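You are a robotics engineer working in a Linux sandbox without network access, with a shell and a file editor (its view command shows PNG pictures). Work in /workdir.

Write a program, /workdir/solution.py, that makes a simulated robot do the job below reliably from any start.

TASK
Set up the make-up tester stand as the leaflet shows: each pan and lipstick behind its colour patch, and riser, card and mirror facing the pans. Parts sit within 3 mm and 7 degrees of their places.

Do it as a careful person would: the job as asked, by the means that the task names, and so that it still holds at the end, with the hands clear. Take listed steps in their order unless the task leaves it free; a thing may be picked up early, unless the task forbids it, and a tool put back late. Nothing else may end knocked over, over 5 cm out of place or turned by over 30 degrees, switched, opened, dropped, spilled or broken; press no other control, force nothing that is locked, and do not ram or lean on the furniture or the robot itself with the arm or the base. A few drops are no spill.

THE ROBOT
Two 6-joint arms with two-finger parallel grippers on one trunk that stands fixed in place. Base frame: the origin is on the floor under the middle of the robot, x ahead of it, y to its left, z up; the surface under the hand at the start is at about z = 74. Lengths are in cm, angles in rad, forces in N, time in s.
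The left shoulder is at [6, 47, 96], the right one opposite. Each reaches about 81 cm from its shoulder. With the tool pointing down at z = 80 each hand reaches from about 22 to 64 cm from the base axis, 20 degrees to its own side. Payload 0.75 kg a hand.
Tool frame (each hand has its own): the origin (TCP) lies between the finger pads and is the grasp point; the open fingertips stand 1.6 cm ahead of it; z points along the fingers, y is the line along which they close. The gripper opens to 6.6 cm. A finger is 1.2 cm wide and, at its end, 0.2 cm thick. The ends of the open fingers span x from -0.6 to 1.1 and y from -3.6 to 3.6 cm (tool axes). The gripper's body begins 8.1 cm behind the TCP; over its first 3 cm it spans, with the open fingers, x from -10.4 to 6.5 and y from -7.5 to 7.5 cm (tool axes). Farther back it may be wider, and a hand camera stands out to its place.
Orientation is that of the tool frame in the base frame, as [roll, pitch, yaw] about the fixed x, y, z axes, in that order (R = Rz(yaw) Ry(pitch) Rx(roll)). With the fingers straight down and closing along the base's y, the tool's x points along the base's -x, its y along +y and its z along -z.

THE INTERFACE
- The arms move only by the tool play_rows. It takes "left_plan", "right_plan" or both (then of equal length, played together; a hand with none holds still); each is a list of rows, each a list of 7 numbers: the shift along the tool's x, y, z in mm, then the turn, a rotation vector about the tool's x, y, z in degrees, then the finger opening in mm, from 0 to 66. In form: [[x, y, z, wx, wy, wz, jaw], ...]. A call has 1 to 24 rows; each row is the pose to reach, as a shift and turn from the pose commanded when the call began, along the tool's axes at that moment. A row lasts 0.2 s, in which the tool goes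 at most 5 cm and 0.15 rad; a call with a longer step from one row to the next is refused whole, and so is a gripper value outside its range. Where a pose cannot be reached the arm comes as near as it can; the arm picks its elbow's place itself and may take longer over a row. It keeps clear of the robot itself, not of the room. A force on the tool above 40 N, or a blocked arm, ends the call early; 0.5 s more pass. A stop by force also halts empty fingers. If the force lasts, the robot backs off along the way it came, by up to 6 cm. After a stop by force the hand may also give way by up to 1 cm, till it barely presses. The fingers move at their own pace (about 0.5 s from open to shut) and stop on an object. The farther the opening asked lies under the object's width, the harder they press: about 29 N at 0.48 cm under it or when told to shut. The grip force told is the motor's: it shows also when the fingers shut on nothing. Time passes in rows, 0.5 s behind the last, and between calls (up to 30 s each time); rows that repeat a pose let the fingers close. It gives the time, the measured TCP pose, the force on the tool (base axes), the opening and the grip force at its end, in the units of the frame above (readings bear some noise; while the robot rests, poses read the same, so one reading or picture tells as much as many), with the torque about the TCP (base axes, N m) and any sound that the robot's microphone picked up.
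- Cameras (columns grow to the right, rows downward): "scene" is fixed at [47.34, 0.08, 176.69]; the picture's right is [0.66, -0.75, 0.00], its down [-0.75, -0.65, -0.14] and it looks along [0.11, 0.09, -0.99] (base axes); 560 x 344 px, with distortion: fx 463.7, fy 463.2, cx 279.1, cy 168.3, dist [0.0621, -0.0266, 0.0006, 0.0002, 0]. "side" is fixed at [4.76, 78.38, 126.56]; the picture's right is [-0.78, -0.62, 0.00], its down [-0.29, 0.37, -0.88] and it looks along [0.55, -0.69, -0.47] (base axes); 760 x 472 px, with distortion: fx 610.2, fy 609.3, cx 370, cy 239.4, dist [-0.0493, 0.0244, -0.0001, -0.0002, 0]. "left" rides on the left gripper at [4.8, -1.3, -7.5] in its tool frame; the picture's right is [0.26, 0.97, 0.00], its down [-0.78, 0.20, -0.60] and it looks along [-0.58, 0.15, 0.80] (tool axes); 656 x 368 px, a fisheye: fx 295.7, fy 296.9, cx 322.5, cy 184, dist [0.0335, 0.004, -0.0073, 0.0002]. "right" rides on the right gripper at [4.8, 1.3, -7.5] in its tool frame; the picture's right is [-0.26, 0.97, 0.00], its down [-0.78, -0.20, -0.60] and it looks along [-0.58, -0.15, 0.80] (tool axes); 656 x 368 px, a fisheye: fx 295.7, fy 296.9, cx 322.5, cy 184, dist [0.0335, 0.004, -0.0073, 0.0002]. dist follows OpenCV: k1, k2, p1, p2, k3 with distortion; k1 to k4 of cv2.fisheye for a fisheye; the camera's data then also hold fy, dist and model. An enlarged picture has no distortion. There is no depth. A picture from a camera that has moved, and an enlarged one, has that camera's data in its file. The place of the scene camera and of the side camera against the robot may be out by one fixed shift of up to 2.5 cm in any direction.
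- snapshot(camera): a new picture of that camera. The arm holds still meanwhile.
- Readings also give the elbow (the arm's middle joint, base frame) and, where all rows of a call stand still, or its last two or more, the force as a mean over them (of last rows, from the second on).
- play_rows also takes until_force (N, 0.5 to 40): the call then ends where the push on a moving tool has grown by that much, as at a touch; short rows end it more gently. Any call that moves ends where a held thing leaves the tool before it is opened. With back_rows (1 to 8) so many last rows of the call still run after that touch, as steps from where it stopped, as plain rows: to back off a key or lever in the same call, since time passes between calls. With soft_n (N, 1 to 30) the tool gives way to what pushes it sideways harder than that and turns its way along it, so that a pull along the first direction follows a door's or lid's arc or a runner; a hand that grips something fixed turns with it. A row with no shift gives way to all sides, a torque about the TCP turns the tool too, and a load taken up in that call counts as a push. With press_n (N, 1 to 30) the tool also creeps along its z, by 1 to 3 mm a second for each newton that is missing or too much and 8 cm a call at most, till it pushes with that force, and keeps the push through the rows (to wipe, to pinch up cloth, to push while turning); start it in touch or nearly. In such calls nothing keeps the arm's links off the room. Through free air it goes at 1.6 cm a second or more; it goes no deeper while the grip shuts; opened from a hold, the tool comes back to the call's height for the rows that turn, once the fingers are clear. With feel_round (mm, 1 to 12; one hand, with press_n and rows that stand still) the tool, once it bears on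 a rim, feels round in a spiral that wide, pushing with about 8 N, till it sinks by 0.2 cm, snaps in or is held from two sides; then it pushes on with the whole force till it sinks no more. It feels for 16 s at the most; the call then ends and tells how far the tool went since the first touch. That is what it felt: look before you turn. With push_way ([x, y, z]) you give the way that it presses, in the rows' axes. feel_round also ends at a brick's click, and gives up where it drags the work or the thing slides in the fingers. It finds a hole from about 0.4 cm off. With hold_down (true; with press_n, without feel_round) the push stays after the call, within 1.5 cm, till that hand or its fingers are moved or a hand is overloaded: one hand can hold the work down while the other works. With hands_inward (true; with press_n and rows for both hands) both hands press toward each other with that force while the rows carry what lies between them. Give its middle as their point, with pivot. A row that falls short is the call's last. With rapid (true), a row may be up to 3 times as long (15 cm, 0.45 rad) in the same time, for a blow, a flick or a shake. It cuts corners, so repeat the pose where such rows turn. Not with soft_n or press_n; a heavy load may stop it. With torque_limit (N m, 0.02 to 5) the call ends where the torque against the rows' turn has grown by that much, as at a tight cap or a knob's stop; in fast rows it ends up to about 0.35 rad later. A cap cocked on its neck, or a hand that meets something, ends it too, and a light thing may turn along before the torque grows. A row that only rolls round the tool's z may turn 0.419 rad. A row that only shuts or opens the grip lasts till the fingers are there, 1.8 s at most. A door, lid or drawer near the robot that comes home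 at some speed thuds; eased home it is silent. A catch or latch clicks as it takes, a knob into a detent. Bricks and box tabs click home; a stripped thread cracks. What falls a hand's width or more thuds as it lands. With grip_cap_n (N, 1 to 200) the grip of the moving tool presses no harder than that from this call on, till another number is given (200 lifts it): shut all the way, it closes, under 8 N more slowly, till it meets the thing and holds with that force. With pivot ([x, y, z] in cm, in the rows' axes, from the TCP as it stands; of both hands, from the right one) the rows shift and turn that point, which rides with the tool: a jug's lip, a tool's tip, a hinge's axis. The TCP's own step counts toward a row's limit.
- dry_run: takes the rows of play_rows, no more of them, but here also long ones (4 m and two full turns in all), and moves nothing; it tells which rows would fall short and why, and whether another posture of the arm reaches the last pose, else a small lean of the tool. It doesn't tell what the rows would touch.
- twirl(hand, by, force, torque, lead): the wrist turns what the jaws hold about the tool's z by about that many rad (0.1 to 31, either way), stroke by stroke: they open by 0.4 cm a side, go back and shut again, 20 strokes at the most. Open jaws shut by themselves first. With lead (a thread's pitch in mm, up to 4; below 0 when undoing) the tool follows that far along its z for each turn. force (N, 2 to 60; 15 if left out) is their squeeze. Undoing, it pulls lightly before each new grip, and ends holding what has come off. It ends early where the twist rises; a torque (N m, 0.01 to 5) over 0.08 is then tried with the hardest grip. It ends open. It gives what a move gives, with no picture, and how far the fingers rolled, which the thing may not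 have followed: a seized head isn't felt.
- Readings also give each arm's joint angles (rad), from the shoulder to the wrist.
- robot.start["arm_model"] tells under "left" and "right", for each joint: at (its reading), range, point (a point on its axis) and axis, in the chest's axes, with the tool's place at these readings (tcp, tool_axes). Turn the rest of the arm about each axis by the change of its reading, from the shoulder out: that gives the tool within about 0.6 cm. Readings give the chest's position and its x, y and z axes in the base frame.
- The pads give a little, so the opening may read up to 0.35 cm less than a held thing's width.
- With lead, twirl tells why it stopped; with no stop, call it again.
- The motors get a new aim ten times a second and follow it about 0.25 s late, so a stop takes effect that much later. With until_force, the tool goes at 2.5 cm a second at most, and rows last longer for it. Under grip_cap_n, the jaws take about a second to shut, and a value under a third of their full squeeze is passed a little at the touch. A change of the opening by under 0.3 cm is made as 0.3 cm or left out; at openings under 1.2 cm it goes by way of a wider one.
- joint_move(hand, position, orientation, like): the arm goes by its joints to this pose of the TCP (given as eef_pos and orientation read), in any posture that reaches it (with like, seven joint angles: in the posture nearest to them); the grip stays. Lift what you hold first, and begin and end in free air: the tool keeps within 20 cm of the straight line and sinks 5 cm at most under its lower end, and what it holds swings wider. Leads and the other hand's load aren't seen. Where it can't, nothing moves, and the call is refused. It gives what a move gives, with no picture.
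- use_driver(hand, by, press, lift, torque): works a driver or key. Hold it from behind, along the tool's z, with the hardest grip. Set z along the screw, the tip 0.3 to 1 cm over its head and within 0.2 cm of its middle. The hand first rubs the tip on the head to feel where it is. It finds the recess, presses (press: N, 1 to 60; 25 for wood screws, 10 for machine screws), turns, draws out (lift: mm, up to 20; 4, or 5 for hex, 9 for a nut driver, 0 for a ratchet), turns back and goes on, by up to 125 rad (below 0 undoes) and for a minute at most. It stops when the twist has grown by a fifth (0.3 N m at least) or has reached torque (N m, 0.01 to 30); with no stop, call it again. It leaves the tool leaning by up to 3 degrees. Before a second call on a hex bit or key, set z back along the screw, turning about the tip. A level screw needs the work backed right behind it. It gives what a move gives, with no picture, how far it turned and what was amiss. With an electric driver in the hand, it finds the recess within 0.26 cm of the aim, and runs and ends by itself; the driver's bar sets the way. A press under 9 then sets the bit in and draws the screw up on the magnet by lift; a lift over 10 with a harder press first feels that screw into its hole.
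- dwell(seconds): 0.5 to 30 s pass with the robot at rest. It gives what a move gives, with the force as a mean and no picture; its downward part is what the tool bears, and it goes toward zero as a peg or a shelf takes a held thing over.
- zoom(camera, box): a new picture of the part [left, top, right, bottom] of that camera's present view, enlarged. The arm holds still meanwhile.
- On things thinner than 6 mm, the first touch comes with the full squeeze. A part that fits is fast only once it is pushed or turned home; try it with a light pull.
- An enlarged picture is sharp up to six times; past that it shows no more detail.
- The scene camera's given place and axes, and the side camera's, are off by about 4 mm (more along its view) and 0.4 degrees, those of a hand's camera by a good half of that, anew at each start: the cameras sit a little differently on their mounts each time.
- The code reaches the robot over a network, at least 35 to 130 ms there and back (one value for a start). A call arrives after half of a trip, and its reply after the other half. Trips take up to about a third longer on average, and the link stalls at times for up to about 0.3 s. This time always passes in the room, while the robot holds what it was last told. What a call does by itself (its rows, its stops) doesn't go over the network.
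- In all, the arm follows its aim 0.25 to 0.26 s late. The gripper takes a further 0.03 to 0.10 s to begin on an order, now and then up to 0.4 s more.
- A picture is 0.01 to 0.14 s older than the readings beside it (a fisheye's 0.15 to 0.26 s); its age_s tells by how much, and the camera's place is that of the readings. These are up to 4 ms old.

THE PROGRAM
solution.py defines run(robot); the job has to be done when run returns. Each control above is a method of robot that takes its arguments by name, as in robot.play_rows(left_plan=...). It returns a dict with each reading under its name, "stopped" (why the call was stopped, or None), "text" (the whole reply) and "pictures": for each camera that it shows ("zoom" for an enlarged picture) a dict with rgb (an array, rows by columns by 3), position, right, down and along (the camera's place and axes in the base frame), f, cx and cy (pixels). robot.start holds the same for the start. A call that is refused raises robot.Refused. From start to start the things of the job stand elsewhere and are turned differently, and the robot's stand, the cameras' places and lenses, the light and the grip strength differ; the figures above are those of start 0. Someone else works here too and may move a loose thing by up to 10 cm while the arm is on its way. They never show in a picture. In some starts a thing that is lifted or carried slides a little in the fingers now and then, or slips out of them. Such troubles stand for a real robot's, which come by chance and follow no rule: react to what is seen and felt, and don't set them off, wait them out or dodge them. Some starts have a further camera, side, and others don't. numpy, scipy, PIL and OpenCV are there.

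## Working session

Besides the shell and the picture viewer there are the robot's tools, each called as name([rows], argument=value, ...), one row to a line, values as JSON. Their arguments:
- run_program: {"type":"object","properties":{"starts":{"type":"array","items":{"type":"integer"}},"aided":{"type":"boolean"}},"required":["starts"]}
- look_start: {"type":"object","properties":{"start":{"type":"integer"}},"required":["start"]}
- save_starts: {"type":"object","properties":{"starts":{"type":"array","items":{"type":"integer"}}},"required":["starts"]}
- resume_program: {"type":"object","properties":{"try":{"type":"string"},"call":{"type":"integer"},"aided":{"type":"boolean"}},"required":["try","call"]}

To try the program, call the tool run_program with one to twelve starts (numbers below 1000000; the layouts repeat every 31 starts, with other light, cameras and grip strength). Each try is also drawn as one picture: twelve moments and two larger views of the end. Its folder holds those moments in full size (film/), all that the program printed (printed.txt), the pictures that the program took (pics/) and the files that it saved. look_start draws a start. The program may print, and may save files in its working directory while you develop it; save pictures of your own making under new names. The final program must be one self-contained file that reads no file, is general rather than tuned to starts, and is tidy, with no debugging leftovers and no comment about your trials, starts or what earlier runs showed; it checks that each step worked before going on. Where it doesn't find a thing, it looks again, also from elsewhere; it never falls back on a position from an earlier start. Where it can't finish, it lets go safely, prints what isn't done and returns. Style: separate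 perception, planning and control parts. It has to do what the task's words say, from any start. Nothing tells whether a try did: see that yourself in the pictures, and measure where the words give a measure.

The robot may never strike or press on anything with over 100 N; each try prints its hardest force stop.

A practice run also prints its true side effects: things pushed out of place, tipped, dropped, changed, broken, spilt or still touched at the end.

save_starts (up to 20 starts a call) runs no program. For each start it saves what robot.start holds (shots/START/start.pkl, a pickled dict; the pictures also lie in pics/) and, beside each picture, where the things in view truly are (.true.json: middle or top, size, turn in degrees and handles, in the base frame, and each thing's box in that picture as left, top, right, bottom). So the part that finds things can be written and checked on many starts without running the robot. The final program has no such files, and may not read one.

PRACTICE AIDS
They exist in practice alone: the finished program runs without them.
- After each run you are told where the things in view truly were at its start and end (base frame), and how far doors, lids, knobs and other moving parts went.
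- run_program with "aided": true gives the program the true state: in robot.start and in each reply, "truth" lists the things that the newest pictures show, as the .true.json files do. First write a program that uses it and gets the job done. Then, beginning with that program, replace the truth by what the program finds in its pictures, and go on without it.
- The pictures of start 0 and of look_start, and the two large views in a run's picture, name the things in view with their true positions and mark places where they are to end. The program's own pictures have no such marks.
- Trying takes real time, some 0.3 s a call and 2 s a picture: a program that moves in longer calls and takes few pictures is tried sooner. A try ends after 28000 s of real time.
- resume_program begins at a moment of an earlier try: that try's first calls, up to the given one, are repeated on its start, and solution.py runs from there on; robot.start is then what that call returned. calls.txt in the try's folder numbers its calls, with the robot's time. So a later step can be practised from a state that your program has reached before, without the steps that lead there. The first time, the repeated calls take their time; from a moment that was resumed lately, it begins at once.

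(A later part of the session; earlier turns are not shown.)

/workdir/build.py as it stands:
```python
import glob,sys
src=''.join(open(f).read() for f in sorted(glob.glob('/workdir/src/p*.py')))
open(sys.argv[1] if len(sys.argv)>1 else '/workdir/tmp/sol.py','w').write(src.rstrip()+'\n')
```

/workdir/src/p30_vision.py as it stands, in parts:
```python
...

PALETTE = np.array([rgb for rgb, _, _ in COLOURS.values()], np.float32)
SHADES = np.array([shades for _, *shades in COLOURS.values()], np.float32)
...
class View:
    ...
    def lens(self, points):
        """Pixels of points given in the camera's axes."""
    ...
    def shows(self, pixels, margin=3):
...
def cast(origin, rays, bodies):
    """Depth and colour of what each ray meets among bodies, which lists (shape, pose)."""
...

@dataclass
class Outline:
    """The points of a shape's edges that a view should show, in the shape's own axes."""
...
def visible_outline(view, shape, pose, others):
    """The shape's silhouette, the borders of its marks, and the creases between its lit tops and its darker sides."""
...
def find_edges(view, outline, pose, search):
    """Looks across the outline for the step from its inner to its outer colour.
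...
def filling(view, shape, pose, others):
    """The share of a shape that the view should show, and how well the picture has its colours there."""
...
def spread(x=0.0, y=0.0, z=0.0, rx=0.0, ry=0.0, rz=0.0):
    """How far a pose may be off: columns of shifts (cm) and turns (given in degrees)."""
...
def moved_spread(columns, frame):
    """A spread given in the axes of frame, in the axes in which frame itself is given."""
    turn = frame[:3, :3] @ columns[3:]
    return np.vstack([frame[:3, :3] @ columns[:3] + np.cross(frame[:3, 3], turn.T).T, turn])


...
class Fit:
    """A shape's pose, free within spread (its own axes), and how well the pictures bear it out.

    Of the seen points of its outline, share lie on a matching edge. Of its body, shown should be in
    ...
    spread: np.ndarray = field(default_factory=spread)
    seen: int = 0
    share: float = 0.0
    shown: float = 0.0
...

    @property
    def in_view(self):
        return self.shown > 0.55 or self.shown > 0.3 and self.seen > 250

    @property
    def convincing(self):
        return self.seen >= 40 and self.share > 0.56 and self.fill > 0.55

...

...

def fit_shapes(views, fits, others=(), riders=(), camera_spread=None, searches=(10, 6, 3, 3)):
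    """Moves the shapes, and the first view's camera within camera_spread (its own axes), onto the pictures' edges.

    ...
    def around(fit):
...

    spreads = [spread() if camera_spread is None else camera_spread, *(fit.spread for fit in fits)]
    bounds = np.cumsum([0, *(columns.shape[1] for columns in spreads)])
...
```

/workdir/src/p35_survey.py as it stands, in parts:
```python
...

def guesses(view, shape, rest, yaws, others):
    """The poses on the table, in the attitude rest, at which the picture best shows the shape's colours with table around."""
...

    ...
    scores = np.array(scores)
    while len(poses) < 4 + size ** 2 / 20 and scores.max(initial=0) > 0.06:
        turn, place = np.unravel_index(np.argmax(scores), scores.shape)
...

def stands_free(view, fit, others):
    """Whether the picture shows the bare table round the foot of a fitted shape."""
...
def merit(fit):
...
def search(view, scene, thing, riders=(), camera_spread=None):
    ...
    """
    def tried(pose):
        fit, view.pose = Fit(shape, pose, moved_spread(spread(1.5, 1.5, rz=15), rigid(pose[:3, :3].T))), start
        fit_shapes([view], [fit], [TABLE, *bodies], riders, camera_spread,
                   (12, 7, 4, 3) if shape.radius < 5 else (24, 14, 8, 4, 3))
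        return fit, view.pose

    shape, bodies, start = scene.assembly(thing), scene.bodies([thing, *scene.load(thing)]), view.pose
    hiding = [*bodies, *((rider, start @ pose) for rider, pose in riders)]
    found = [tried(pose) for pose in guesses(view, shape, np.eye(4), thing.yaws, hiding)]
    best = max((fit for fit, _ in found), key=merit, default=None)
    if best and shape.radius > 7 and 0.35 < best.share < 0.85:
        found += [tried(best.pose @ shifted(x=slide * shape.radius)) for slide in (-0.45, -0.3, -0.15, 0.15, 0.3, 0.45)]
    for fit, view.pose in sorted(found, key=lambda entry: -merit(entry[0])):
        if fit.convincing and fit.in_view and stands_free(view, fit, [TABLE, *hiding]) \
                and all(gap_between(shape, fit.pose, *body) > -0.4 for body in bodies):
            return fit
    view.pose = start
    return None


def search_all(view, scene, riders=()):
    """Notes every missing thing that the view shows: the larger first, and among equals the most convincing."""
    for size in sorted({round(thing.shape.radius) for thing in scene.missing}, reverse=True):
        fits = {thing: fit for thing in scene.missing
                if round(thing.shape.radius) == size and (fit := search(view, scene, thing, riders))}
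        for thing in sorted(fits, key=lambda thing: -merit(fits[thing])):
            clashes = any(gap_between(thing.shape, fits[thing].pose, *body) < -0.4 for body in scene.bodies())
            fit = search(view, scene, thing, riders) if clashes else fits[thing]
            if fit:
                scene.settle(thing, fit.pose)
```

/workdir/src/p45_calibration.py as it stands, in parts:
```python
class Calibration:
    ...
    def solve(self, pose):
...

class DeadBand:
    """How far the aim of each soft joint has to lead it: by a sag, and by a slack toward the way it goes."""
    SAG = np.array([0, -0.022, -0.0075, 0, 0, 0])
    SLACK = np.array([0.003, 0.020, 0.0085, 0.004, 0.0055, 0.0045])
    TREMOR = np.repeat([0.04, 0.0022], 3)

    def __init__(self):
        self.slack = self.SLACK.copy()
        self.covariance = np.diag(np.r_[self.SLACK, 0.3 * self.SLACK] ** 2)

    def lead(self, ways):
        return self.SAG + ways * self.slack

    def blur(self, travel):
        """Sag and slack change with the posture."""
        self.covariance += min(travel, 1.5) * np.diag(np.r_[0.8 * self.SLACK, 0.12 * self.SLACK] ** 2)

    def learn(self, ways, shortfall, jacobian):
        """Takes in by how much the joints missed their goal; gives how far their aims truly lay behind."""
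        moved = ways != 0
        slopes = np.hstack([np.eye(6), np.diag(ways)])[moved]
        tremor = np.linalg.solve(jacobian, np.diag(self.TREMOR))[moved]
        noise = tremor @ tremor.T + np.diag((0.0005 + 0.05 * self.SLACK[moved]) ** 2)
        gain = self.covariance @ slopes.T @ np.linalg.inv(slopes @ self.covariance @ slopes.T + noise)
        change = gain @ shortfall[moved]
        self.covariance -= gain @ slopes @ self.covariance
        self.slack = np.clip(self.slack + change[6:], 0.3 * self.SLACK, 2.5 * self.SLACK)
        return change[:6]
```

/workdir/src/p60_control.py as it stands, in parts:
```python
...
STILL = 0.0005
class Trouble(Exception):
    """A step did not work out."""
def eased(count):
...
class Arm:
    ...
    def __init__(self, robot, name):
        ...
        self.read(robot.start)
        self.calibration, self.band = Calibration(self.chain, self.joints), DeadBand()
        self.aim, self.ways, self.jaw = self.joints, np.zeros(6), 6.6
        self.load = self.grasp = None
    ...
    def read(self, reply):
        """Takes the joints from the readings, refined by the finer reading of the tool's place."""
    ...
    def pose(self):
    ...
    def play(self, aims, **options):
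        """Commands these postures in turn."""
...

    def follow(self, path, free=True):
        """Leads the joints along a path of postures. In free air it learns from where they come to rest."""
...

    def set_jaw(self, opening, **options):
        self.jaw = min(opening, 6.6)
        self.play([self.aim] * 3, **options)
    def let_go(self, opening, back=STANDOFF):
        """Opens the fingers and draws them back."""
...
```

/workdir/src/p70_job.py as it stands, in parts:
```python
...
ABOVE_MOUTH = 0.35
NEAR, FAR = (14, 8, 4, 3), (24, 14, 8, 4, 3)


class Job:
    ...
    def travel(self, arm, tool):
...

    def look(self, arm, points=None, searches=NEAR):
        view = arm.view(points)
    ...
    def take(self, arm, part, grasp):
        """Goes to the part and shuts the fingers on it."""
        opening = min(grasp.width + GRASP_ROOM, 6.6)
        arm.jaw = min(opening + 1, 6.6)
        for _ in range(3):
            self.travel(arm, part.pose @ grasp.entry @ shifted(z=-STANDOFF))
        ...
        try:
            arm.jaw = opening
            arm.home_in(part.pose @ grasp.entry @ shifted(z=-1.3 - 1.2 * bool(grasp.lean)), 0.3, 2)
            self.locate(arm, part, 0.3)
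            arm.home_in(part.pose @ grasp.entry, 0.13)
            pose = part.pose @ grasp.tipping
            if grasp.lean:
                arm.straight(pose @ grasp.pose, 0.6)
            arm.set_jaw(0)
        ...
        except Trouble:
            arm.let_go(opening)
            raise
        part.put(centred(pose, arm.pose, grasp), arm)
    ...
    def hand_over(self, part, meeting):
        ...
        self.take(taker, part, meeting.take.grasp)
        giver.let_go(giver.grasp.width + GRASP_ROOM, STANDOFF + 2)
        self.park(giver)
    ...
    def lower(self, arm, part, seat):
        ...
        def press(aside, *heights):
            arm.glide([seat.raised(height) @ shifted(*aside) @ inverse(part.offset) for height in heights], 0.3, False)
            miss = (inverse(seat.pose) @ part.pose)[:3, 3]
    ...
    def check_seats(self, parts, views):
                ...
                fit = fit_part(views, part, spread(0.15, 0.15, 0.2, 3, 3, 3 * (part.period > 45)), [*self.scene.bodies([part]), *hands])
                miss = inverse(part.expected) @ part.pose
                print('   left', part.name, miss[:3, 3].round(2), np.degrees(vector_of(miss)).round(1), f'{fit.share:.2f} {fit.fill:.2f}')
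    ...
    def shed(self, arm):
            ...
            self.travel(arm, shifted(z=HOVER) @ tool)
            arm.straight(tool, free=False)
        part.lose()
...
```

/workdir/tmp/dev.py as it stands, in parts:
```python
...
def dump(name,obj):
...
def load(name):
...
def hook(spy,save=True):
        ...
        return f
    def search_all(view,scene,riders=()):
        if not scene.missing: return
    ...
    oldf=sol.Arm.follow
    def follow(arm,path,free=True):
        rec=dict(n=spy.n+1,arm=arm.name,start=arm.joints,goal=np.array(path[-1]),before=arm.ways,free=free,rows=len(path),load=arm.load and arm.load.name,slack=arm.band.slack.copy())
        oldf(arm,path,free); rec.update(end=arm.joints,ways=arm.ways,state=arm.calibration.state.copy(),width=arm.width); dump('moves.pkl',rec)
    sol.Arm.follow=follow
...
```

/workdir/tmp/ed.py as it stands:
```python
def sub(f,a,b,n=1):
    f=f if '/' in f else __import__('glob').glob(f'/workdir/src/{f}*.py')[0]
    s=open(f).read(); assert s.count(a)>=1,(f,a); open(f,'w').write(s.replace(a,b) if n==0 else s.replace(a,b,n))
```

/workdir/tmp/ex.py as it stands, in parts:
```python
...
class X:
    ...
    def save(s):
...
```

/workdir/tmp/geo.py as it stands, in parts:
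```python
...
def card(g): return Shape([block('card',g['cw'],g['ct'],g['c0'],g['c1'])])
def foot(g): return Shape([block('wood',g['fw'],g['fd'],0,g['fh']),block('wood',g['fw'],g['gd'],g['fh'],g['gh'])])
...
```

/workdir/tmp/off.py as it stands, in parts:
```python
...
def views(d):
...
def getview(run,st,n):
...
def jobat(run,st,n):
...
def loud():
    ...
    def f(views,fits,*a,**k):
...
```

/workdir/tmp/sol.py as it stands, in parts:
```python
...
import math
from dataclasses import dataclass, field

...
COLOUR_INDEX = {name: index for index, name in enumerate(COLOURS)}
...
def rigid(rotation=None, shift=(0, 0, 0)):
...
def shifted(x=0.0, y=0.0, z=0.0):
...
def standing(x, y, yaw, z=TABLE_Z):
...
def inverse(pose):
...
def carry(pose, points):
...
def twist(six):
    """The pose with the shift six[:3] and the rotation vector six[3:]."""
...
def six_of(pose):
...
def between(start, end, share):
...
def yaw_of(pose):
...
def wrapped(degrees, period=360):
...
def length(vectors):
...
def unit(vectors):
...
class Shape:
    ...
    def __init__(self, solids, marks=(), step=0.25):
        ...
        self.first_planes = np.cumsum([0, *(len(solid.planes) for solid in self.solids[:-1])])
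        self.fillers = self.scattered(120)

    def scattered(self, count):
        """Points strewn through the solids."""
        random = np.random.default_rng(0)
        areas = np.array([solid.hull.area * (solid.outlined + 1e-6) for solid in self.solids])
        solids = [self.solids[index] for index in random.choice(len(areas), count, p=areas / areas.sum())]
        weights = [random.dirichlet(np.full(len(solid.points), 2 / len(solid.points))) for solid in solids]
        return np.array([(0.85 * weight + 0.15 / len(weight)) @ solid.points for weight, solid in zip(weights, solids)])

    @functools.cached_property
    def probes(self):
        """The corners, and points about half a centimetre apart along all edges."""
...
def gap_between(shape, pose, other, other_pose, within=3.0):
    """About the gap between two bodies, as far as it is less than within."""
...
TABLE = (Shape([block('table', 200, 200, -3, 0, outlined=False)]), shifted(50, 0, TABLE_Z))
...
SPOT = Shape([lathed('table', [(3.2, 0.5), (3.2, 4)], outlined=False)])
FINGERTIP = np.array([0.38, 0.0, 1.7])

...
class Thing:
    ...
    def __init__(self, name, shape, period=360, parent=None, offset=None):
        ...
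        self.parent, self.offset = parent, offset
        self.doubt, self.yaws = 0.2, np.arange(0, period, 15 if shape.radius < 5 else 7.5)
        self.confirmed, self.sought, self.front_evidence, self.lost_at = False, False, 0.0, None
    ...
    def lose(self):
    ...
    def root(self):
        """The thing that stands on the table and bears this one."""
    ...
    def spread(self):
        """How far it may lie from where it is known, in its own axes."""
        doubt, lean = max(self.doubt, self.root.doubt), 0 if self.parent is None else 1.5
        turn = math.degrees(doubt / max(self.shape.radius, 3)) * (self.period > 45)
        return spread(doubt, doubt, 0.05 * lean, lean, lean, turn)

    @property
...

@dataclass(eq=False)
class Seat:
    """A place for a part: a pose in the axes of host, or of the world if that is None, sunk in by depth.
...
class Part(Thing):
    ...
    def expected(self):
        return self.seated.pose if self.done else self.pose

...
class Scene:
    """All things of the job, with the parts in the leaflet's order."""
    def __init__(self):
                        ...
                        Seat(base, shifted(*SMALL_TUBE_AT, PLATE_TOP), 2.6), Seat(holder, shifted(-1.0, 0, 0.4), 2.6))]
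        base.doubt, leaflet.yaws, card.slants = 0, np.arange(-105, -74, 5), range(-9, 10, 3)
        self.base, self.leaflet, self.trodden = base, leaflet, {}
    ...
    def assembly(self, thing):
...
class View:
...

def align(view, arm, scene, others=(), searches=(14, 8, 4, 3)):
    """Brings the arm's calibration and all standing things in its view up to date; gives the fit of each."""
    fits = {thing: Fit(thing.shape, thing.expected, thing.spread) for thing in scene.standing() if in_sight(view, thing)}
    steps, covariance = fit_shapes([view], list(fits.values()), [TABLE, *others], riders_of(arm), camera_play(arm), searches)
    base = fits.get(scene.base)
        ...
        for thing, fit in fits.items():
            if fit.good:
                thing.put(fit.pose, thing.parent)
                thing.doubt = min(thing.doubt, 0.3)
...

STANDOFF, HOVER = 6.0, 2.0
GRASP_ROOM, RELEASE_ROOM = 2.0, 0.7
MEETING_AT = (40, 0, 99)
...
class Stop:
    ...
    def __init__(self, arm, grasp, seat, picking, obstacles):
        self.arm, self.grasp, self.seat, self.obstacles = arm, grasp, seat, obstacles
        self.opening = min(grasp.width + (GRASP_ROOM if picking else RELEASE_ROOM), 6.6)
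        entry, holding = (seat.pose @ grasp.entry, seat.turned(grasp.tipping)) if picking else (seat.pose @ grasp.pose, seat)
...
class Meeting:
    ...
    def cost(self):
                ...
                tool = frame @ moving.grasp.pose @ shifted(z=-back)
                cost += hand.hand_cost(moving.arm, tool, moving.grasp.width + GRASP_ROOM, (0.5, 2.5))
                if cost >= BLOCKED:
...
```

```bash
cd /workdir; cp -r src tmp/src_ctx5; cat > tmp/e1.py <<'EOF'
import sys; sys.path.insert(0,'/workdir/tmp')
from ed import sub
# ---- articulated fits
sub('p10',"""        self.fillers = self.scattered(120)
""","""        self.areas = np.array([solid.hull.area * (solid.outlined + 1e-6) for solid in self.solids])
        self.fillers = self.scattered(120)
""")
sub('p10',"""        areas = np.array([solid.hull.area * (solid.outlined + 1e-6) for solid in self.solids])
        solids = [self.solids[index] for index in random.choice(len(areas), count, p=areas / areas.sum())]
""","""        solids = [self.solids[index] for index in random.choice(len(self.solids), count, p=self.areas / self.areas.sum())]
""")
sub('p30','''    """A shape's pose, free within spread (its own axes), and how well the pictures bear it out.
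''','''    """A shape's pose, free within spread (its own axes) on the fit that carries it, and how well the pictures bear it out.
''')
sub('p30',"@dataclass\nclass Fit","@dataclass(eq=False)\nclass Fit")
sub('p30',"""    seen: int = 0
""","""    carrier: 'Fit' = None
    seen: int = 0
""")
sub('p30','''def fit_shapes(views''','''def pooled(fits):
    """The first of the fits, judged by how well the pictures bear out all of them."""
    seen, share, shown, fill, area = np.array([(fit.seen, fit.share, fit.shown, fit.fill, fit.shape.areas.sum()) for fit in fits]).T
    return replace(fits[0], seen=seen.sum(), share=np.average(share, weights=seen + 1e-6),
                   shown=np.average(shown, weights=area), fill=np.average(fill, weights=shown * area + 1e-6))


def fit_shapes(views''')
sub('p00',"import dataclass, field","import dataclass, field, replace")
s=open('/workdir/src/p30_vision.py').read()
a=s.index("    spreads = [spread() if camera_spread is None")
s=s[:a]+'''    def ground(fit):
        return fit.carrier.pose if fit.carrier else np.eye(4)

    camera_spread = spread() if camera_spread is None else camera_spread
    bounds = np.cumsum([camera_spread.shape[1], *(fit.spread.shape[1] for fit in fits)])
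    camera_slot, slots = slice(bounds[0]), {fit: slice(*pair) for fit, *pair in zip(fits, bounds, bounds[1:])}
    camera, origins, state = views[0].pose, [inverse(ground(fit)) @ fit.pose for fit in fits], np.zeros(bounds[-1])
    for search in searches:
        found = []
        for view, fit in itertools.product(views, fits):
            outline = visible_outline(view, fit.shape, fit.pose, around(fit))
            found.append((view, fit, outline.points, *find_edges(view, outline, fit.pose, search)))
        for tolerance in np.geomspace(0.8 * search, max(0.3 * search, 0.8), 4):
            information, pull, matches = np.eye(len(state)), -state, {fit: [] for fit in fits}
            for view, fit, points, pixels, normal, weight in found:
                seen = carry(inverse(view.pose) @ fit.pose, points)
                miss = ((pixels - view.lens(seen)) * normal).sum(1)
                slope = np.column_stack([normal, -(normal * seen[:, :2]).sum(1) / seen[:, 2]]) * view.focal / seen[:, 2:]
                slope, jacobian, link = np.hstack([slope, np.cross(seen, slope)]), np.zeros((len(points), len(state))), fit
                if view is views[0]:
                    jacobian[:, camera_slot] = -slope @ camera_spread
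                while link:
                    jacobian[:, slots[link]] = slope @ moved_spread(link.spread, inverse(view.pose) @ link.pose)
                    link = link.carrier
                trust = weight / (1 + (miss / tolerance) ** 2) ** 2 / (1.2 * tolerance) ** 2
                information += jacobian.T @ (trust[:, None] * jacobian)
                pull += jacobian.T @ (trust * miss)
                matches[fit].extend((weight > 0.2) & (np.abs(miss) < 1.6))
            state += np.linalg.solve(information, pull)
            views[0].pose = camera @ twist(camera_spread @ state[camera_slot])
            for fit, origin in zip(fits, origins):
                fit.pose = ground(fit) @ origin @ twist(fit.spread @ state[slots[fit]])
    for fit, matched in matches.items():
        shown, fill = np.transpose([filling(view, fit.shape, fit.pose, around(fit)) for view in views])
        fit.seen, fit.share = len(matched), sum(matched) / max(len(matched), 1)
        fit.shown, fit.fill = shown.max(), np.average(fill, weights=shown + 1e-6)
    return state[camera_slot], np.linalg.inv(information)[camera_slot, camera_slot]


'''
s=s.replace("""    turn = frame[:3, :3] @ columns[3:]
    return np.vstack([frame[:3, :3] @ columns[:3] + np.cross(frame[:3, 3], turn.T).T, turn])""","""    (x, y, z), turn = frame[:3, 3], frame[:3, :3] @ columns[3:]
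    return np.vstack([frame[:3, :3] @ columns[:3] + np.array([(0, -z, y), (z, 0, -x), (-y, x, 0)]) @ turn, turn])""")
open('/workdir/src/p30_vision.py','w').write(s)

s=open('/workdir/src/p35_survey.py').read()
a=s.index("    def tried(pose):"); b=s.index("def search_all")
s=s[:a]+'''    def tried(pose):
        fit, view.pose = Fit(shape, pose, moved_spread(spread(1.5, 1.5, rz=15), rigid(pose[:3, :3].T))), start
        fit_shapes([view], [fit], [TABLE, *bodies], riders, camera_spread, searches)
        return fit, view.pose

    def refined(fit, camera):
        """Once more from there, with play for all that sits in the thing."""
        view.pose, fits = camera, {thing: Fit(thing.shape, fit.pose, fit.spread)}
        for one in scene.load(thing):
            fits[one] = Fit(one.shape, fits[one.parent].pose @ one.offset, one.spread, fits[one.parent])
        fit_shapes([view], list(fits.values()), [TABLE, *bodies], riders, camera_spread, searches[-4:])
        whole = not any(one.gone for one in fits.values())
        return replace(pooled(list(fits.values())), shape=shape) if whole else fit, view.pose

    def by_merit(entries):
        return sorted(entries, key=lambda entry: -merit(entry[0]))

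    shape, bodies, start = scene.assembly(thing), scene.bodies([thing, *scene.load(thing)]), view.pose
    hiding, searches = [*bodies, *((rider, start @ pose) for rider, pose in riders)], (12, 7, 4, 3) if shape.radius < 5 else FAR
    found = by_merit(tried(pose) for pose in guesses(view, shape, np.eye(4), thing.yaws, hiding))
    if found and shape.radius > 7 and 0.35 < found[0][0].share < 0.85:
        found = by_merit([*found, *(tried(found[0][0].pose @ shifted(x=slide * shape.radius))
                                    for slide in (-0.45, -0.3, -0.15, 0.15, 0.3, 0.45))])
    if shape.radius > 5:
        found[:2] = [refined(*entry) if entry[0].share > 0.25 else entry for entry in found[:2]]
    for fit, view.pose in by_merit(found):
        if fit.convincing and fit.in_view and stands_free(view, fit, [TABLE, *hiding]) \\
                and all(gap_between(shape, fit.pose, *body) > -0.4 for body in bodies):
            return fit
    view.pose = start
    return None


'''+s[b:]
open('/workdir/src/p35_survey.py','w').write(s)
sub('p70',"NEAR, FAR = (14, 8, 4, 3), (24, 14, 8, 4, 3)\n","")
sub('p30',"PALETTE = ","NEAR, FAR = (14, 8, 4, 3), (24, 14, 8, 4, 3)  # how many pixels off an edge is sought, round by round\nPALETTE = ")
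sub('p38',"searches=(14, 8, 4, 3)):","searches=NEAR):")
sub('p38',"""    fits = {thing: Fit(thing.shape, thing.expected, thing.spread) for thing in scene.standing() if in_sight(view, thing)}
""","""    fits = {}
    for thing in scene.standing():
        if any(in_sight(view, one) for one in (thing, *scene.load(thing))):
            fits[thing] = Fit(thing.shape, thing.expected, thing.spread, fits.get(thing.parent))
""")
sub('p38',"""            if fit.good:
                thing.put""","""            if any(fits[one].good for one in (thing, *scene.load(thing)) if one in fits):
                thing.put""")
sub('p25',"""        self.doubt, self.yaws = 0.2, np""","""        self.doubt, self.play, self.yaws = 0.1, 2, np""")
sub('p25','''        """How far it may lie from where it is known, in its own axes."""
        doubt, lean = max(self.doubt, self.root.doubt), 0 if self.parent is None else 1.5
        turn = math.degrees(doubt / max(self.shape.radius, 3)) * (self.period > 45)
        return spread(doubt, doubt, 0.05 * lean, lean, lean, turn)
''','''        """How far it may lie on its parent from where it is known, in its own axes. In a hole it may lean by play."""
        turn = math.degrees(self.doubt / max(self.shape.radius, 3))
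        if self.parent is None:
            return spread(self.doubt, self.doubt, rz=turn)
        return spread(self.doubt, self.doubt, 0.07, self.play, 1.5, max(turn, 1.5) * (self.period > 45))
''')
sub('p25',"        return self.seated.pose if self.done else self.pose","        return rigid(self.pose[:3, :3], self.seated.pose[:3, 3]) if self.done else self.pose")
sub('p25',"base.doubt, leaflet.yaws, card.slants = 0, np.arange(-105, -74, 5), range(-9, 10, 3)","base.doubt, leaflet.yaws, card.play, card.slants = 0, np.arange(-105, -74, 5), 4, range(-9, 10, 3)")
sub('p70',"miss = inverse(part.expected) @ part.pose","miss = inverse(part.seated.pose) @ part.pose")
# ---- leaning grasp opening
sub('p25','''    @functools.cached_property
    def entry(self):''','''    @property
    def opening(self):
        """How wide the fingers are on their way in."""
        return min(self.width + 2 + 4.4 * abs(math.sin(math.radians(self.lean))), WIDEST)

    @functools.cached_property
    def entry(self):''')
sub('p20',"FINGERTIP = np.array([0.38, 0.0, 1.7])","FINGERTIP, WIDEST = np.array([0.38, 0.0, 1.7]), 6.6")
sub('p50',"STANDOFF, HOVER = 6.0, 2.0\nGRASP_ROOM, RELEASE_ROOM = 2.0, 0.7","STANDOFF, HOVER, RELEASE_ROOM = 6.0, 2.0, 0.7")
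sub('p50',"min(grasp.width + (GRASP_ROOM if picking else RELEASE_ROOM), 6.6)","grasp.opening if picking else grasp.width + RELEASE_ROOM")
sub('p50',"moving.grasp.width + GRASP_ROOM","moving.grasp.width + 2")
sub('p70',"""        opening = min(grasp.width + GRASP_ROOM, 6.6)
        arm.jaw = min(opening + 1, 6.6)
""","""        arm.jaw = min(grasp.opening + 1, WIDEST)
""")
sub('p70',"""            arm.jaw = opening
""","""            arm.jaw = grasp.opening
""")
sub('p70',"            arm.let_go(opening)\n","            arm.let_go(grasp.opening)\n")
sub('p70',"giver.grasp.width + GRASP_ROOM","giver.grasp.width + 2")
# ---- controller
s=open('/workdir/src/p45_calibration.py').read()
a=s.index("class DeadBand")
s=s[:a]+'''class DeadBand:
    """How far the aim of each soft joint has to lead it: by a sag, and by a slack toward the way it goes."""
    SLACK = np.array([0.0022, 0.020, 0.0063, 0.0028, 0.0032, 0.0027])
    WANDER = np.array([0.0025, 0.008, 0.005, 0.004, 0.004, 0.004])
    TREMOR = np.repeat([0.04, 0.0022], 3)

    def __init__(self, chain):
        self.chain, self.sag, self.slack = chain, np.zeros(6), self.SLACK.copy()
        self.covariance = np.diag(np.r_[2 * self.WANDER, 0.2 * self.SLACK] ** 2)

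    def lead(self, joints, ways):
        """The farther the links reach out, the more their weight bears on the shoulder and the elbow."""
        upper = self.chain.upper * math.sin(joints[1] + self.chain.crook)
        fore = self.chain.forearm * math.sin(joints[1] + joints[2])
        weight = np.array([0, 7 + 0.48 * upper + 0.28 * fore, 0.48 * fore - 6, 0, 0, 0]) / 1000
        return self.sag - weight + ways * self.slack * (1, 0.62 + 0.009 * (upper + fore), 1, 1, 1, 1)

    def blur(self, travel):
        """Sag and slack change with the posture."""
        self.covariance += min(travel, 1.5) * np.diag(np.r_[self.WANDER, 0.08 * self.SLACK] ** 2)

    def learn(self, joints, ways, shortfall):
        """Takes in by how much the joints missed their goal."""
        moved = ways != 0
        slopes = np.hstack([np.eye(6), np.diag(ways)])[moved]
        tremor = np.linalg.solve(self.chain.jacobian(joints), np.diag(self.TREMOR))[moved]
        noise = tremor @ tremor.T + np.diag((0.0005 + 0.05 * self.SLACK[moved]) ** 2)
        gain = self.covariance @ slopes.T @ np.linalg.inv(slopes @ self.covariance @ slopes.T + noise)
        change = gain @ shortfall[moved]
        self.covariance -= gain @ slopes @ self.covariance
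        self.sag, self.slack = self.sag + change[:6], np.clip(self.slack + change[6:], 0.4 * self.SLACK, 2 * self.SLACK)


'''
open('/workdir/src/p45_calibration.py','w').write(s)
sub('p60',"DeadBand()","DeadBand(self.chain)")
sub('p60',"np.zeros(6), 6.6","np.zeros(6), WIDEST")
sub('p60',"min(opening, 6.6)","min(opening, WIDEST)")
s=open('/workdir/src/p60_control.py').read()
a=s.index("    def follow("); b=s.index("    def set_jaw(")
s=s[:a]+'''    def follow(self, path, trust=2.5):
        """Leads the joints along a path of postures and tells whether the tool ended within trust of its goal.

        Such a miss is put down to the joints, and learnt from; a greater one means that the hand bears on something.
        """
        start, last, ways, aims = self.joints, self.joints, np.zeros(6), []
        for posture in path:
            moving = np.abs(posture - last) > STILL
            ways = np.where(moving, np.sign(posture - last), ways)
            if not aims and (ways != self.ways).any():
                aims.append(last + self.band.lead(last, 0.9 * ways))
            last = np.where(moving, posture, last)
            aims.append(last + self.band.lead(last, ways))
        self.ways = ways
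        self.band.blur(length(last - start))
        self.play(aims + aims[-1:])
        free = length((self.chain.tool(last) - self.chain.tool(self.joints))[:3, 3]) < trust
        if free:
            self.band.learn(self.joints, ways, last - self.joints)
        return free

    def sweep(self, corners):
        """Goes through these postures at an even pace, starting and ending gently."""
        corners = np.array([self.joints, *corners])
        marks = np.cumsum([0, *(self.chain.travel(*pair) + 1e-3 for pair in zip(corners, corners[1:]))])
        at = marks[-1] * eased(int(marks[-1] / 2.5) + 3)
        self.follow(np.column_stack([np.interp(at, marks, column) for column in corners.T]))

    def glide(self, poses, pace=1.2, trust=2.0):
        """Takes the tool through these poses in straight lines, by about pace a row."""
        path = []
        for start, end in zip([self.pose, *poses], poses):
            step = six_of(inverse(start) @ end)
            count = int((length(step[:3]) + 12 * length(step[3:])) / pace) + 2
            path += [self.calibration.solve(between(start, end, share)) for share in eased(count)]
        return self.follow(path, trust)

    def straight(self, pose, pace=1.2, trust=2.0):
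        return self.glide([pose], pace, trust)

    def home_in(self, pose, within, tries=3, trust=2.0):
        """Takes the tool to pose and corrects till the readings have it within this distance, on the level."""
        for _ in range(tries):
            if not self.straight(pose, trust=trust):
                raise Trouble(f'the {self.name} hand met something')
            if length((carry(self.pose, FINGERTIP) - carry(pose, FINGERTIP)) * (1, 1, 0.4)) < within:
                break

'''+s[b:]
open('/workdir/src/p60_control.py','w').write(s)
sub('p70',"arm.home_in(part.pose @ grasp.entry, 0.13)","arm.home_in(part.pose @ grasp.entry, 0.13, trust=0.8)")
sub('p70',"arm.straight(pose @ grasp.pose, 0.6)","arm.straight(pose @ grasp.pose, 0.6, 0.8)")
sub('p70',"for height in heights], 0.3, False)","for height in heights], 0.3, trust=0)")
sub('p70',"arm.straight(tool, free=False)","arm.straight(tool, trust=0)")
sub('/workdir/tmp/dev.py',"def follow(arm,path,free=True):","def follow(arm,path,trust=2.5):")
sub('/workdir/tmp/dev.py',"free=free,rows","free=trust>0,trust=trust,sag=arm.band.sag.copy(),rows")
sub('/workdir/tmp/dev.py',"oldf(arm,path,free); rec.update(","ok=oldf(arm,path,trust); rec.update(aim=arm.aim,ok=ok,")
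sub('/workdir/tmp/dev.py',"dump('moves.pkl',rec)","dump('moves.pkl',rec); return ok")
EOF
python3 tmp/e1.py && python3 build.py && grep -n "GRASP_ROOM\|free=\|6\.6" src/*.py
```

```text
src/p20_parts.py:90:FINGERTIP, WIDEST = np.array([0.38, 0.0, 1.7]), 6.6
```

```bash
cd /workdir; grep -n -E "found|Trouble|==" runs/019_start3/log.txt | sed -n 1,14p | cut -c1-200; echo ...; grep -n -A22 "== card" runs/019_start3/log.txt | cut -c1-170; echo; grep -n found runs/019_start2/log.txt | head -8 | cut -c1-200; cat runs/019_start25/log.txt | cut -c1-200| head
```

```text
2:  found 9 greenP(50.5,41.9,30) purpleP(63.1,40.5,9) brownP(49.6,32.4,46) orangeP(56.4,33.1,70) goldP(62.4,33.8,11) orangeL(42.1,-0.1,28) roseL(46.1,-1.1,-0) redL(53.8,0.4,84) 25.8s
4:  found 13 blueP(41.1,32.5,37) pinkP(43.7,39.1,27) riser(40.9,12.8,-76) 20.1s
6:  found 16 greyP(56.7,45.5,93) 13.7s
8:  found 19 holder(56.2,-12.5,-83) purpleL(44.4,-4.9,72) 13.9s
10:  found 21  4.9s
12:  found 24  3.6s
14:  found 27  2.5s
16:  found 30  1.9s
18:  found 33  6.0s
20:  found 36  1.8s
22:  found 39 foot(65.6,-15.3,-121) 5.4s
23:== green pan call 39
44:== blue pan call 67
68:== purple pan call 101
...
211:== card call 286
212-card cost 1.29 [('right', 30, 0.0), ('left', 30, 0.0)] 3 0
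213-  look 290 r 0.28cm 0.4d base:0.7/0.9/262 card:0.1/0.1/38 mirror:0.6/0.1/109 0.6s
214-  found 290  1.8s
215-Trouble: the card is not where it was.
216-  look 293 r 0.22cm 0.1d base:0.9/0.9/233 0.6s
217-  found 293  1.5s
218-  look 295 r 0.03cm 0.0d  0.9s
219-  found 295  1.4s
220-  look 298 l 0.15cm 0.1d base:0.8/0.9/560 1.1s
221-  found 298  0.9s
222-  look 301 r 0.09cm 0.3d base:0.9/1.0/227 1.5s
223-  found 301  1.7s
224-  look 303 r 0.12cm 0.2d base:0.9/0.9/383 1.0s
225-  found 303  1.6s
226-  look 306 l 0.06cm 0.1d base:0.7/0.9/572 slim brush:0.4/0.4/100 1.0s
227-  found 306  1.4s
228-  look 309 r 0.06cm 0.1d base:0.9/0.9/232 0.8s
229-  found 309  1.7s
230-  look 312 l 0.08cm 0.2d base:0.7/0.8/452 0.8s
231-  found 312  1.1s
232-  look 315 r 0.05cm 0.1d base:0.8/0.9/312 1.1s
233-  found 315  1.3s

2:  found 9 greenP(48.8,33.3,70) brownP(50.1,-9.1,-3) orangeP(51.6,28.1,-21) goldP(56.6,29.6,78) greyP(34.6,15.3,95) orangeL(36.5,-2.6,47) redL(39.3,-7.4,59) 29.8s
4:  found 13 blueP(36.1,26.4,-21) brownP(41.7,31.3,19) greyP(35.3,34.0,60) riser(34.9,12.7,95) 23.5s
6:  found 16 purpleP(48.1,41.5,80) pinkP(56.1,43.7,39) 13.9s
8:  found 19 holder(50.7,-15.5,-91) purpleL(36.3,-13.6,87) roseL(43.7,-16.5,-16) 12.8s
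10:  found 21 foot(69.8,-16.0,-76) 5.6s
71:  found 103  0.3s
74:  found 107  0.1s
76:  found 108  0.4s
  look 9 l 0.12cm 0.3d base:0.8/1.0/682 0.2s
  found 9 blueP(34.6,25.6,94) purpleP(61.6,38.4,16) brownP(42.4,29.8,27) orangeP(48.1,32.0,43) goldP(54.9,30.4,-14) riser(35.0,8.3,90) orangeL(35.6,-7.0,93) roseL(36.2,-15.1,32) redL(41.7,-5.2,12) 8.2
Stopped: the base was not found.
Not in place: green pan, blue pan, purple pan, pink pan, brown pan, orange pan, gold pan, grey pan, riser, card, purple lipstick, orange lipstick, rose lipstick, red lipstick, mirror, big brush, slim 
```

```bash
cd /workdir; cat >> tmp/off.py <<'EOF'
def freshscene(run,st,n):
    "a Scene of the present code with the poses of the job saved before call n"
    old=jobat(run,st,n).scene; sc=Scene(); by={t.name:t for t in sc.things}
    for o in old.things:
        t=by[o.name]; t.offset=o.offset; t.parent=by[o.parent.name] if isinstance(o.parent,Thing) else None; t.confirmed=o.confirmed
        if getattr(o,'seated',None): t.seated=Seat(by[o.seated.host.name],o.seated.offset,o.seated.depth)
    sc.by=by
    return sc
def ridersof(v,b): return [(s,inverse(v.pose)@p) for s,p in b]
EOF
cat > tmp/t1.py <<'EOF'
import sys; sys.path.insert(0,'/workdir/tmp')
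from off import *
def show(f): return 'None' if f is None else f'({f.pose[0,3]:.1f},{f.pose[1,3]:.1f},{yaw_of(f.pose):.0f}) {f.share:.2f}/{f.fill:.2f}/{f.seen} shown {f.shown:.2f}'
for n in (21,24,27,30,33,36,39,290,293,295,301,303):
    r,v,b=getview(19,3,n); sc=freshscene(19,3,max(n,39)); foot=sc.by['foot']; foot.lose(); sc.by['card'].offset=sc.by['card'].stand.offset
    t=time.time(); f=search(v,sc,foot,ridersof(v,b)); print(n,show(f),round(time.time()-t,1))
EOF
python3 tmp/t1.py; grep -n "foot(" runs/019_start2/log.txt | cut -c1-100
```

```text
21 None 1.2
24 None 1.5
27 None 1.4
30 None 1.5
33 None 2.4
36 None 1.0
39 (65.5,-15.2,-121) 0.78/0.95/518.0 shown 0.88 2.1
290 (65.4,-15.1,58) 0.91/0.70/160.0 shown 0.83 1.2
293 (65.4,-15.1,-123) 0.73/0.98/462.0 shown 0.81 1.6
295 None 0.7
301 None 1.1
303 None 0.9
10:  found 21 foot(69.8,-16.0,-76) 5.6s
185:  found 243 foot(69.8,-16.5,-81) 1.4s
297:  found 372 foot(67.8,-35.2,1) 1.1s
```

```bash
cd /workdir; cat > tmp/raw.py <<'EOF'
import sys; sys.path.insert(0,'/workdir/tmp')
from PIL import Image, ImageDraw
import glob
# raw.py RUN START n n sSTART n ...
run=int(sys.argv[1]); st=sys.argv[2]; ims=[]
for a in sys.argv[3:]:
    if a[0]=='s': st=a[1:]; continue
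    im=Image.open(f'/workdir/runs/{run:03d}_start{st}/r{int(a):04d}.png').convert('RGB'); im.thumbnail((440,440)); ImageDraw.Draw(im).text((4,4),f'{st}:{a}',fill=(255,0,0)); ims.append(im)
c=min(len(ims),3); rws=(len(ims)+c-1)//c; M=Image.new('RGB',(440*c,440*rws))
for i,im in enumerate(ims): M.paste(im,(440*(i%c),440*(i//c)))
M.save('/workdir/tmp/m.png')
EOF
python3 tmp/raw.py 19 3 21 24 33 295 301 s2 372
```

```text
(no output)
```

View /workdir/tmp/m.png

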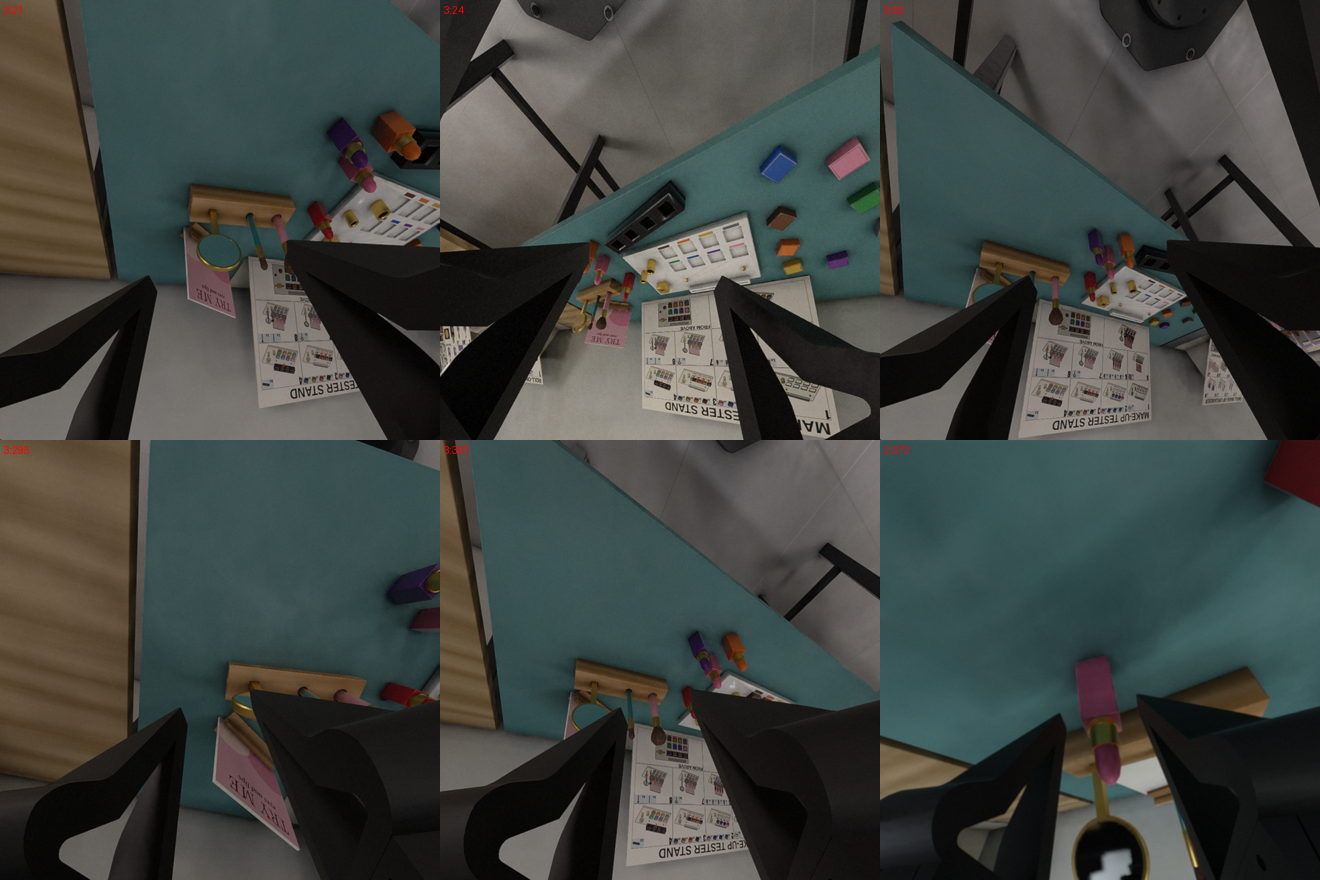

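```bash
cd /workdir; cat > tmp/t1.py <<'EOF'
import sys; sys.path.insert(0,'/workdir/tmp')
from off import *
loud()
def show(f): return 'None' if f is None else f'({f.pose[0,3]:.1f},{f.pose[1,3]:.1f},{yaw_of(f.pose):.0f}) {f.share:.2f}/{f.fill:.2f}/{f.seen} shown {f.shown:.2f}'
op=sol.pooled
def pl(fits):
    r=op(fits); print('   pooled',show(r),[show(f) for f in fits]); return r
sol.pooled=pl
for st,n in ((3,21),(3,295),(2,372)):
    r,v,b=getview(19,st,n); sc=freshscene(19,st,max(n,39)); foot=sc.by['foot']; foot.lose(); sc.by['card'].offset=sc.by['card'].stand.offset
    t=time.time(); f=search(v,sc,foot,ridersof(v,b)); print(n,show(f),round(time.time()-t,1))
EOF
python3 tmp/t1.py | cut -c1-190
```

```text
   try (66.0,-2.0,90) -> (66.6,-1.6,80) seen 187 share 0.07 shown 0.88 fill 0.70
   try (67.0,0.0,98) -> (68.8,0.8,93) seen 140 share 0.11 shown 0.61 fill 0.83
   try (75.0,-22.0,165) -> (73.9,-21.5,149) seen 306 share 0.13 shown 0.88 fill 0.47
   try (75.0,-22.0,-150) -> (75.3,-22.0,-147) seen 548 share 0.00 shown 0.94 fill 0.25
   try (73.0,-34.0,180) -> (72.4,-34.5,180) seen 388 share 0.10 shown 0.87 fill 0.51
   try (71.0,-33.0,180) -> (71.0,-34.5,180) seen 407 share 0.10 shown 0.88 fill 0.49
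21 None 1.5
   try (81.0,-17.0,105) -> (81.3,-16.9,110) seen 219 share 0.06 shown 0.90 fill 0.61
   try (79.0,-18.0,-120) -> (79.5,-17.5,-118) seen 437 share 0.05 shown 0.94 fill 0.27
   try (79.0,-19.0,-150) -> (78.8,-19.2,-147) seen 481 share 0.03 shown 0.94 fill 0.26
   try (81.0,-19.0,142) -> (81.0,-18.7,143) seen 230 share 0.03 shown 0.89 fill 0.60
   try (79.0,-18.0,68) -> (78.9,-18.0,69) seen 216 share 0.00 shown 0.94 fill 0.51
   try (81.0,-17.0,-128) -> (82.0,-17.1,-111) seen 405 share 0.13 shown 0.89 fill 0.28
295 None 1.1
   try (65.0,-34.0,158) -> (69.0,-35.4,175) seen 321 share 0.30 shown 0.80 fill 0.52
   try (63.0,-33.0,158) -> (62.3,-31.9,158) seen 289 share 0.10 shown 0.88 fill 0.45
   try (61.0,-32.0,158) -> (62.1,-31.8,158) seen 287 share 0.11 shown 0.88 fill 0.43
   try (67.0,-36.0,158) -> (68.5,-35.9,167) seen 346 share 0.21 shown 0.88 fill 0.51
   try (52.0,-17.0,7) -> (51.7,-17.0,6) seen 101 share 0.09 shown 0.61 fill 0.79
   try (67.0,-36.0,-22) -> (69.1,-35.5,-5) seen 176 share 0.43 shown 0.81 fill 0.81
   try (64.9,-35.1,-5) -> (65.0,-35.3,1) seen 116 share 0.53 shown 0.59 fill 0.76
   try (66.3,-35.2,-5) -> (66.5,-35.2,1) seen 124 share 0.58 shown 0.68 fill 0.74
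   try (67.7,-35.4,-5) -> (67.9,-35.2,1) seen 129 share 0.64 shown 0.80 fill 0.73
   try (70.5,-35.6,-5) -> (69.9,-35.1,1) seen 177 share 0.47 shown 0.74 fill 0.77
   try (71.9,-35.8,-5) -> (70.0,-35.1,2) seen 179 share 0.45 shown 0.73 fill 0.77
   try (73.3,-35.9,-5) -> (70.1,-35.1,2) seen 180 share 0.46 shown 0.72 fill 0.76
   try (67.9,-35.2,1) -> (67.9,-35.2,1) seen 123 share 0.67 shown 0.97 fill 0.64
   pooled (67.9,-35.2,1) 0.63/0.77/130.0 shown 0.79 ['(67.9,-35.2,1) 0.67/0.64/123 shown 0.97', '(67.9,-35.2,1) 0.00/0.86/7 shown 0.70']
   try (66.5,-35.2,1) -> (66.6,-35.2,1) seen 117 share 0.65 shown 0.84 fill 0.60
   pooled (66.6,-35.2,1) 0.61/0.74/125.0 shown 0.70 ['(66.6,-35.2,1) 0.65/0.60/117 shown 0.84', '(66.6,-35.2,1) 0.00/0.84/8 shown 0.63']
372 (67.9,-35.2,1) 0.63/0.77/130.0 shown 0.79 1.9
```

```bash
cd /workdir; cat > tmp/e2.py <<'EOF'
import sys; sys.path.insert(0,'/workdir/tmp')
from ed import sub
s=open('/workdir/src/p35_survey.py').read()
a=s.index("    while len(poses) < 4 + size"); b=s.index("def stands_free")
s=s[:a]+'''    while len(poses) < 8 + size ** 2 and scores.max(initial=0) > 0.04:
        turn, place = np.unravel_index(np.argmax(scores), scores.shape)
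        frame = shifted(*places[place]) @ frames[turn]
        poses.append((scores[turn, place] * promise(view, shape, frame @ rest, carry(frame, ring), others) ** 2, frame @ rest))
        alike = np.abs(wrapped(yaws - yaws[turn])) < (95 if size < 3 else 25)
        scores[np.ix_(alike, length(places - places[place]) < 1.2 + 0.08 * size)] = 0
    poses.sort(key=lambda entry: -entry[0])
    return [pose for score, pose in poses[:int(5 + size ** 2 / 20)] if score > 0.0005]


'''+s[b:]
s=s.replace('''def guesses(view''','''def promise(view, shape, pose, ring, others):
    """How well the picture has a shape's colours, and table at the points ring, where nothing hides them."""
    (shown, fill), eye = filling(view, shape, pose, others), view.pose[:3, 3]
    free = view.shows(view.pixels(ring)) & (cast(eye, unit(ring - eye), [(shape, pose), *others])[0] > length(ring - eye))
    return (shown > 0.25) * fill * (view.has(ring[free], COLOUR_INDEX['table']).sum() + 0.7) / (free.sum() + 1)


def guesses(view''')
open('/workdir/src/p35_survey.py','w').write(s)
EOF
python3 tmp/e2.py; python3 build.py; python3 tmp/t1.py | cut -c1-190 | grep -v "try" ; cat tmp/st2.py | head -50
```

```text
   pooled (65.5,-15.1,-123) 0.63/0.96/479.0 shown 0.52 ['(65.5,-15.1,-123) 0.51/0.90/63 shown 0.17', '(65.5,-15.1,-122) 0.64/0.96/416 shown 0.70']
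   pooled (65.5,-15.1,-123) 0.63/0.96/479.0 shown 0.52 ['(65.5,-15.1,-123) 0.49/0.90/63 shown 0.17', '(65.5,-15.1,-122) 0.65/0.96/416 shown 0.70']
21 (65.7,-15.1,-122) 0.67/0.97/477 shown 0.57 2.4
295 None 1.0
   pooled (67.9,-35.2,1) 0.63/0.77/130.0 shown 0.79 ['(67.9,-35.2,1) 0.67/0.64/123 shown 0.97', '(67.9,-35.2,1) 0.00/0.86/7 shown 0.70']
   pooled (66.3,-35.2,1) 0.57/0.73/122.0 shown 0.67 ['(66.3,-35.2,1) 0.61/0.59/111 shown 0.78', '(66.3,-35.2,2) 0.09/0.82/11 shown 0.62']
372 (67.9,-35.2,1) 0.63/0.77/130.0 shown 0.79 1.3
# sequential offline replay of the survey's looks with a fake arm
from off import *
import multiprocessing as mp, types
class Cal:
    def __init__(s,a): s.a=a
    def spread(s): return spread(.15,.15,.15,.3,.3,.3)
    def learn(s,a,b,tool): s.a.pose=tool
class FA:
    def __init__(s,r,b):
        s.pose=r['tool']; s.mount=inverse(r['tool'])@r['cam']; s.calibration=Cal(s); s.b=[(sh,inverse(s.pose)@p) for sh,p in b]
    def bodies(s): return [(sh,s.pose@p) for sh,p in s.b]
def errors(S,i):
    T=truth(i); off=tpose(T['white tester base'])@inverse(S.base.pose); out=[]
    for t in S.things:
        if t.pose is None:
            if t.parent is None: out.append(f'{short(t.name)}:--')
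            continue
        p=off@t.pose
        if tname(t.name) in T:
            q=tpose(T[tname(t.name)]); e=length((p-q)[:2,3]); y=wrapped(yaw_of(p)-yaw_of(q),t.period)
            if e>0.5 or (abs(y)>8 and t.period>20): out.append(f'{short(t.name)}:{e:.1f}cm/{y:.0f}')
        elif t.name in('card','mirror'): out.append(f'[{t.name} {p[0,3]:.1f},{p[1,3]:.1f},{yaw_of(p):.0f} e{t.front_evidence:.1f}]')
        if t.name=='riser': out.append(f'riser e{t.front_evidence:.1f}')
    return ' '.join(out)
def one(d):
    i=int(d.split('start')[1]); old=pickle.load(open(d+'/survey.pkl','rb')).scene; out=[]
    S=Scene(); S.settle(S.base,old.base.pose); S.settle(S.leaflet,old.leaflet.pose)
    job=types.SimpleNamespace(scene=S,other=lambda a:types.SimpleNamespace(bodies=lambda:[]))
    for k,(r,v,b) in enumerate(views(d)):
        sol.Job.take_in(job,v,FA(r,b),(14,8,4,3))
        if k>=3: out.append(f"{i} {r['n']} "+errors(S,i))
        if k>=4 and not S.missing: break
    return '\n'.join(out)
if __name__=='__main__':
    print('\n'.join(mp.Pool(2).map(one,sorted(glob.glob('/workdir/runs/%03d_*'%int(sys.argv[1]))))))
```

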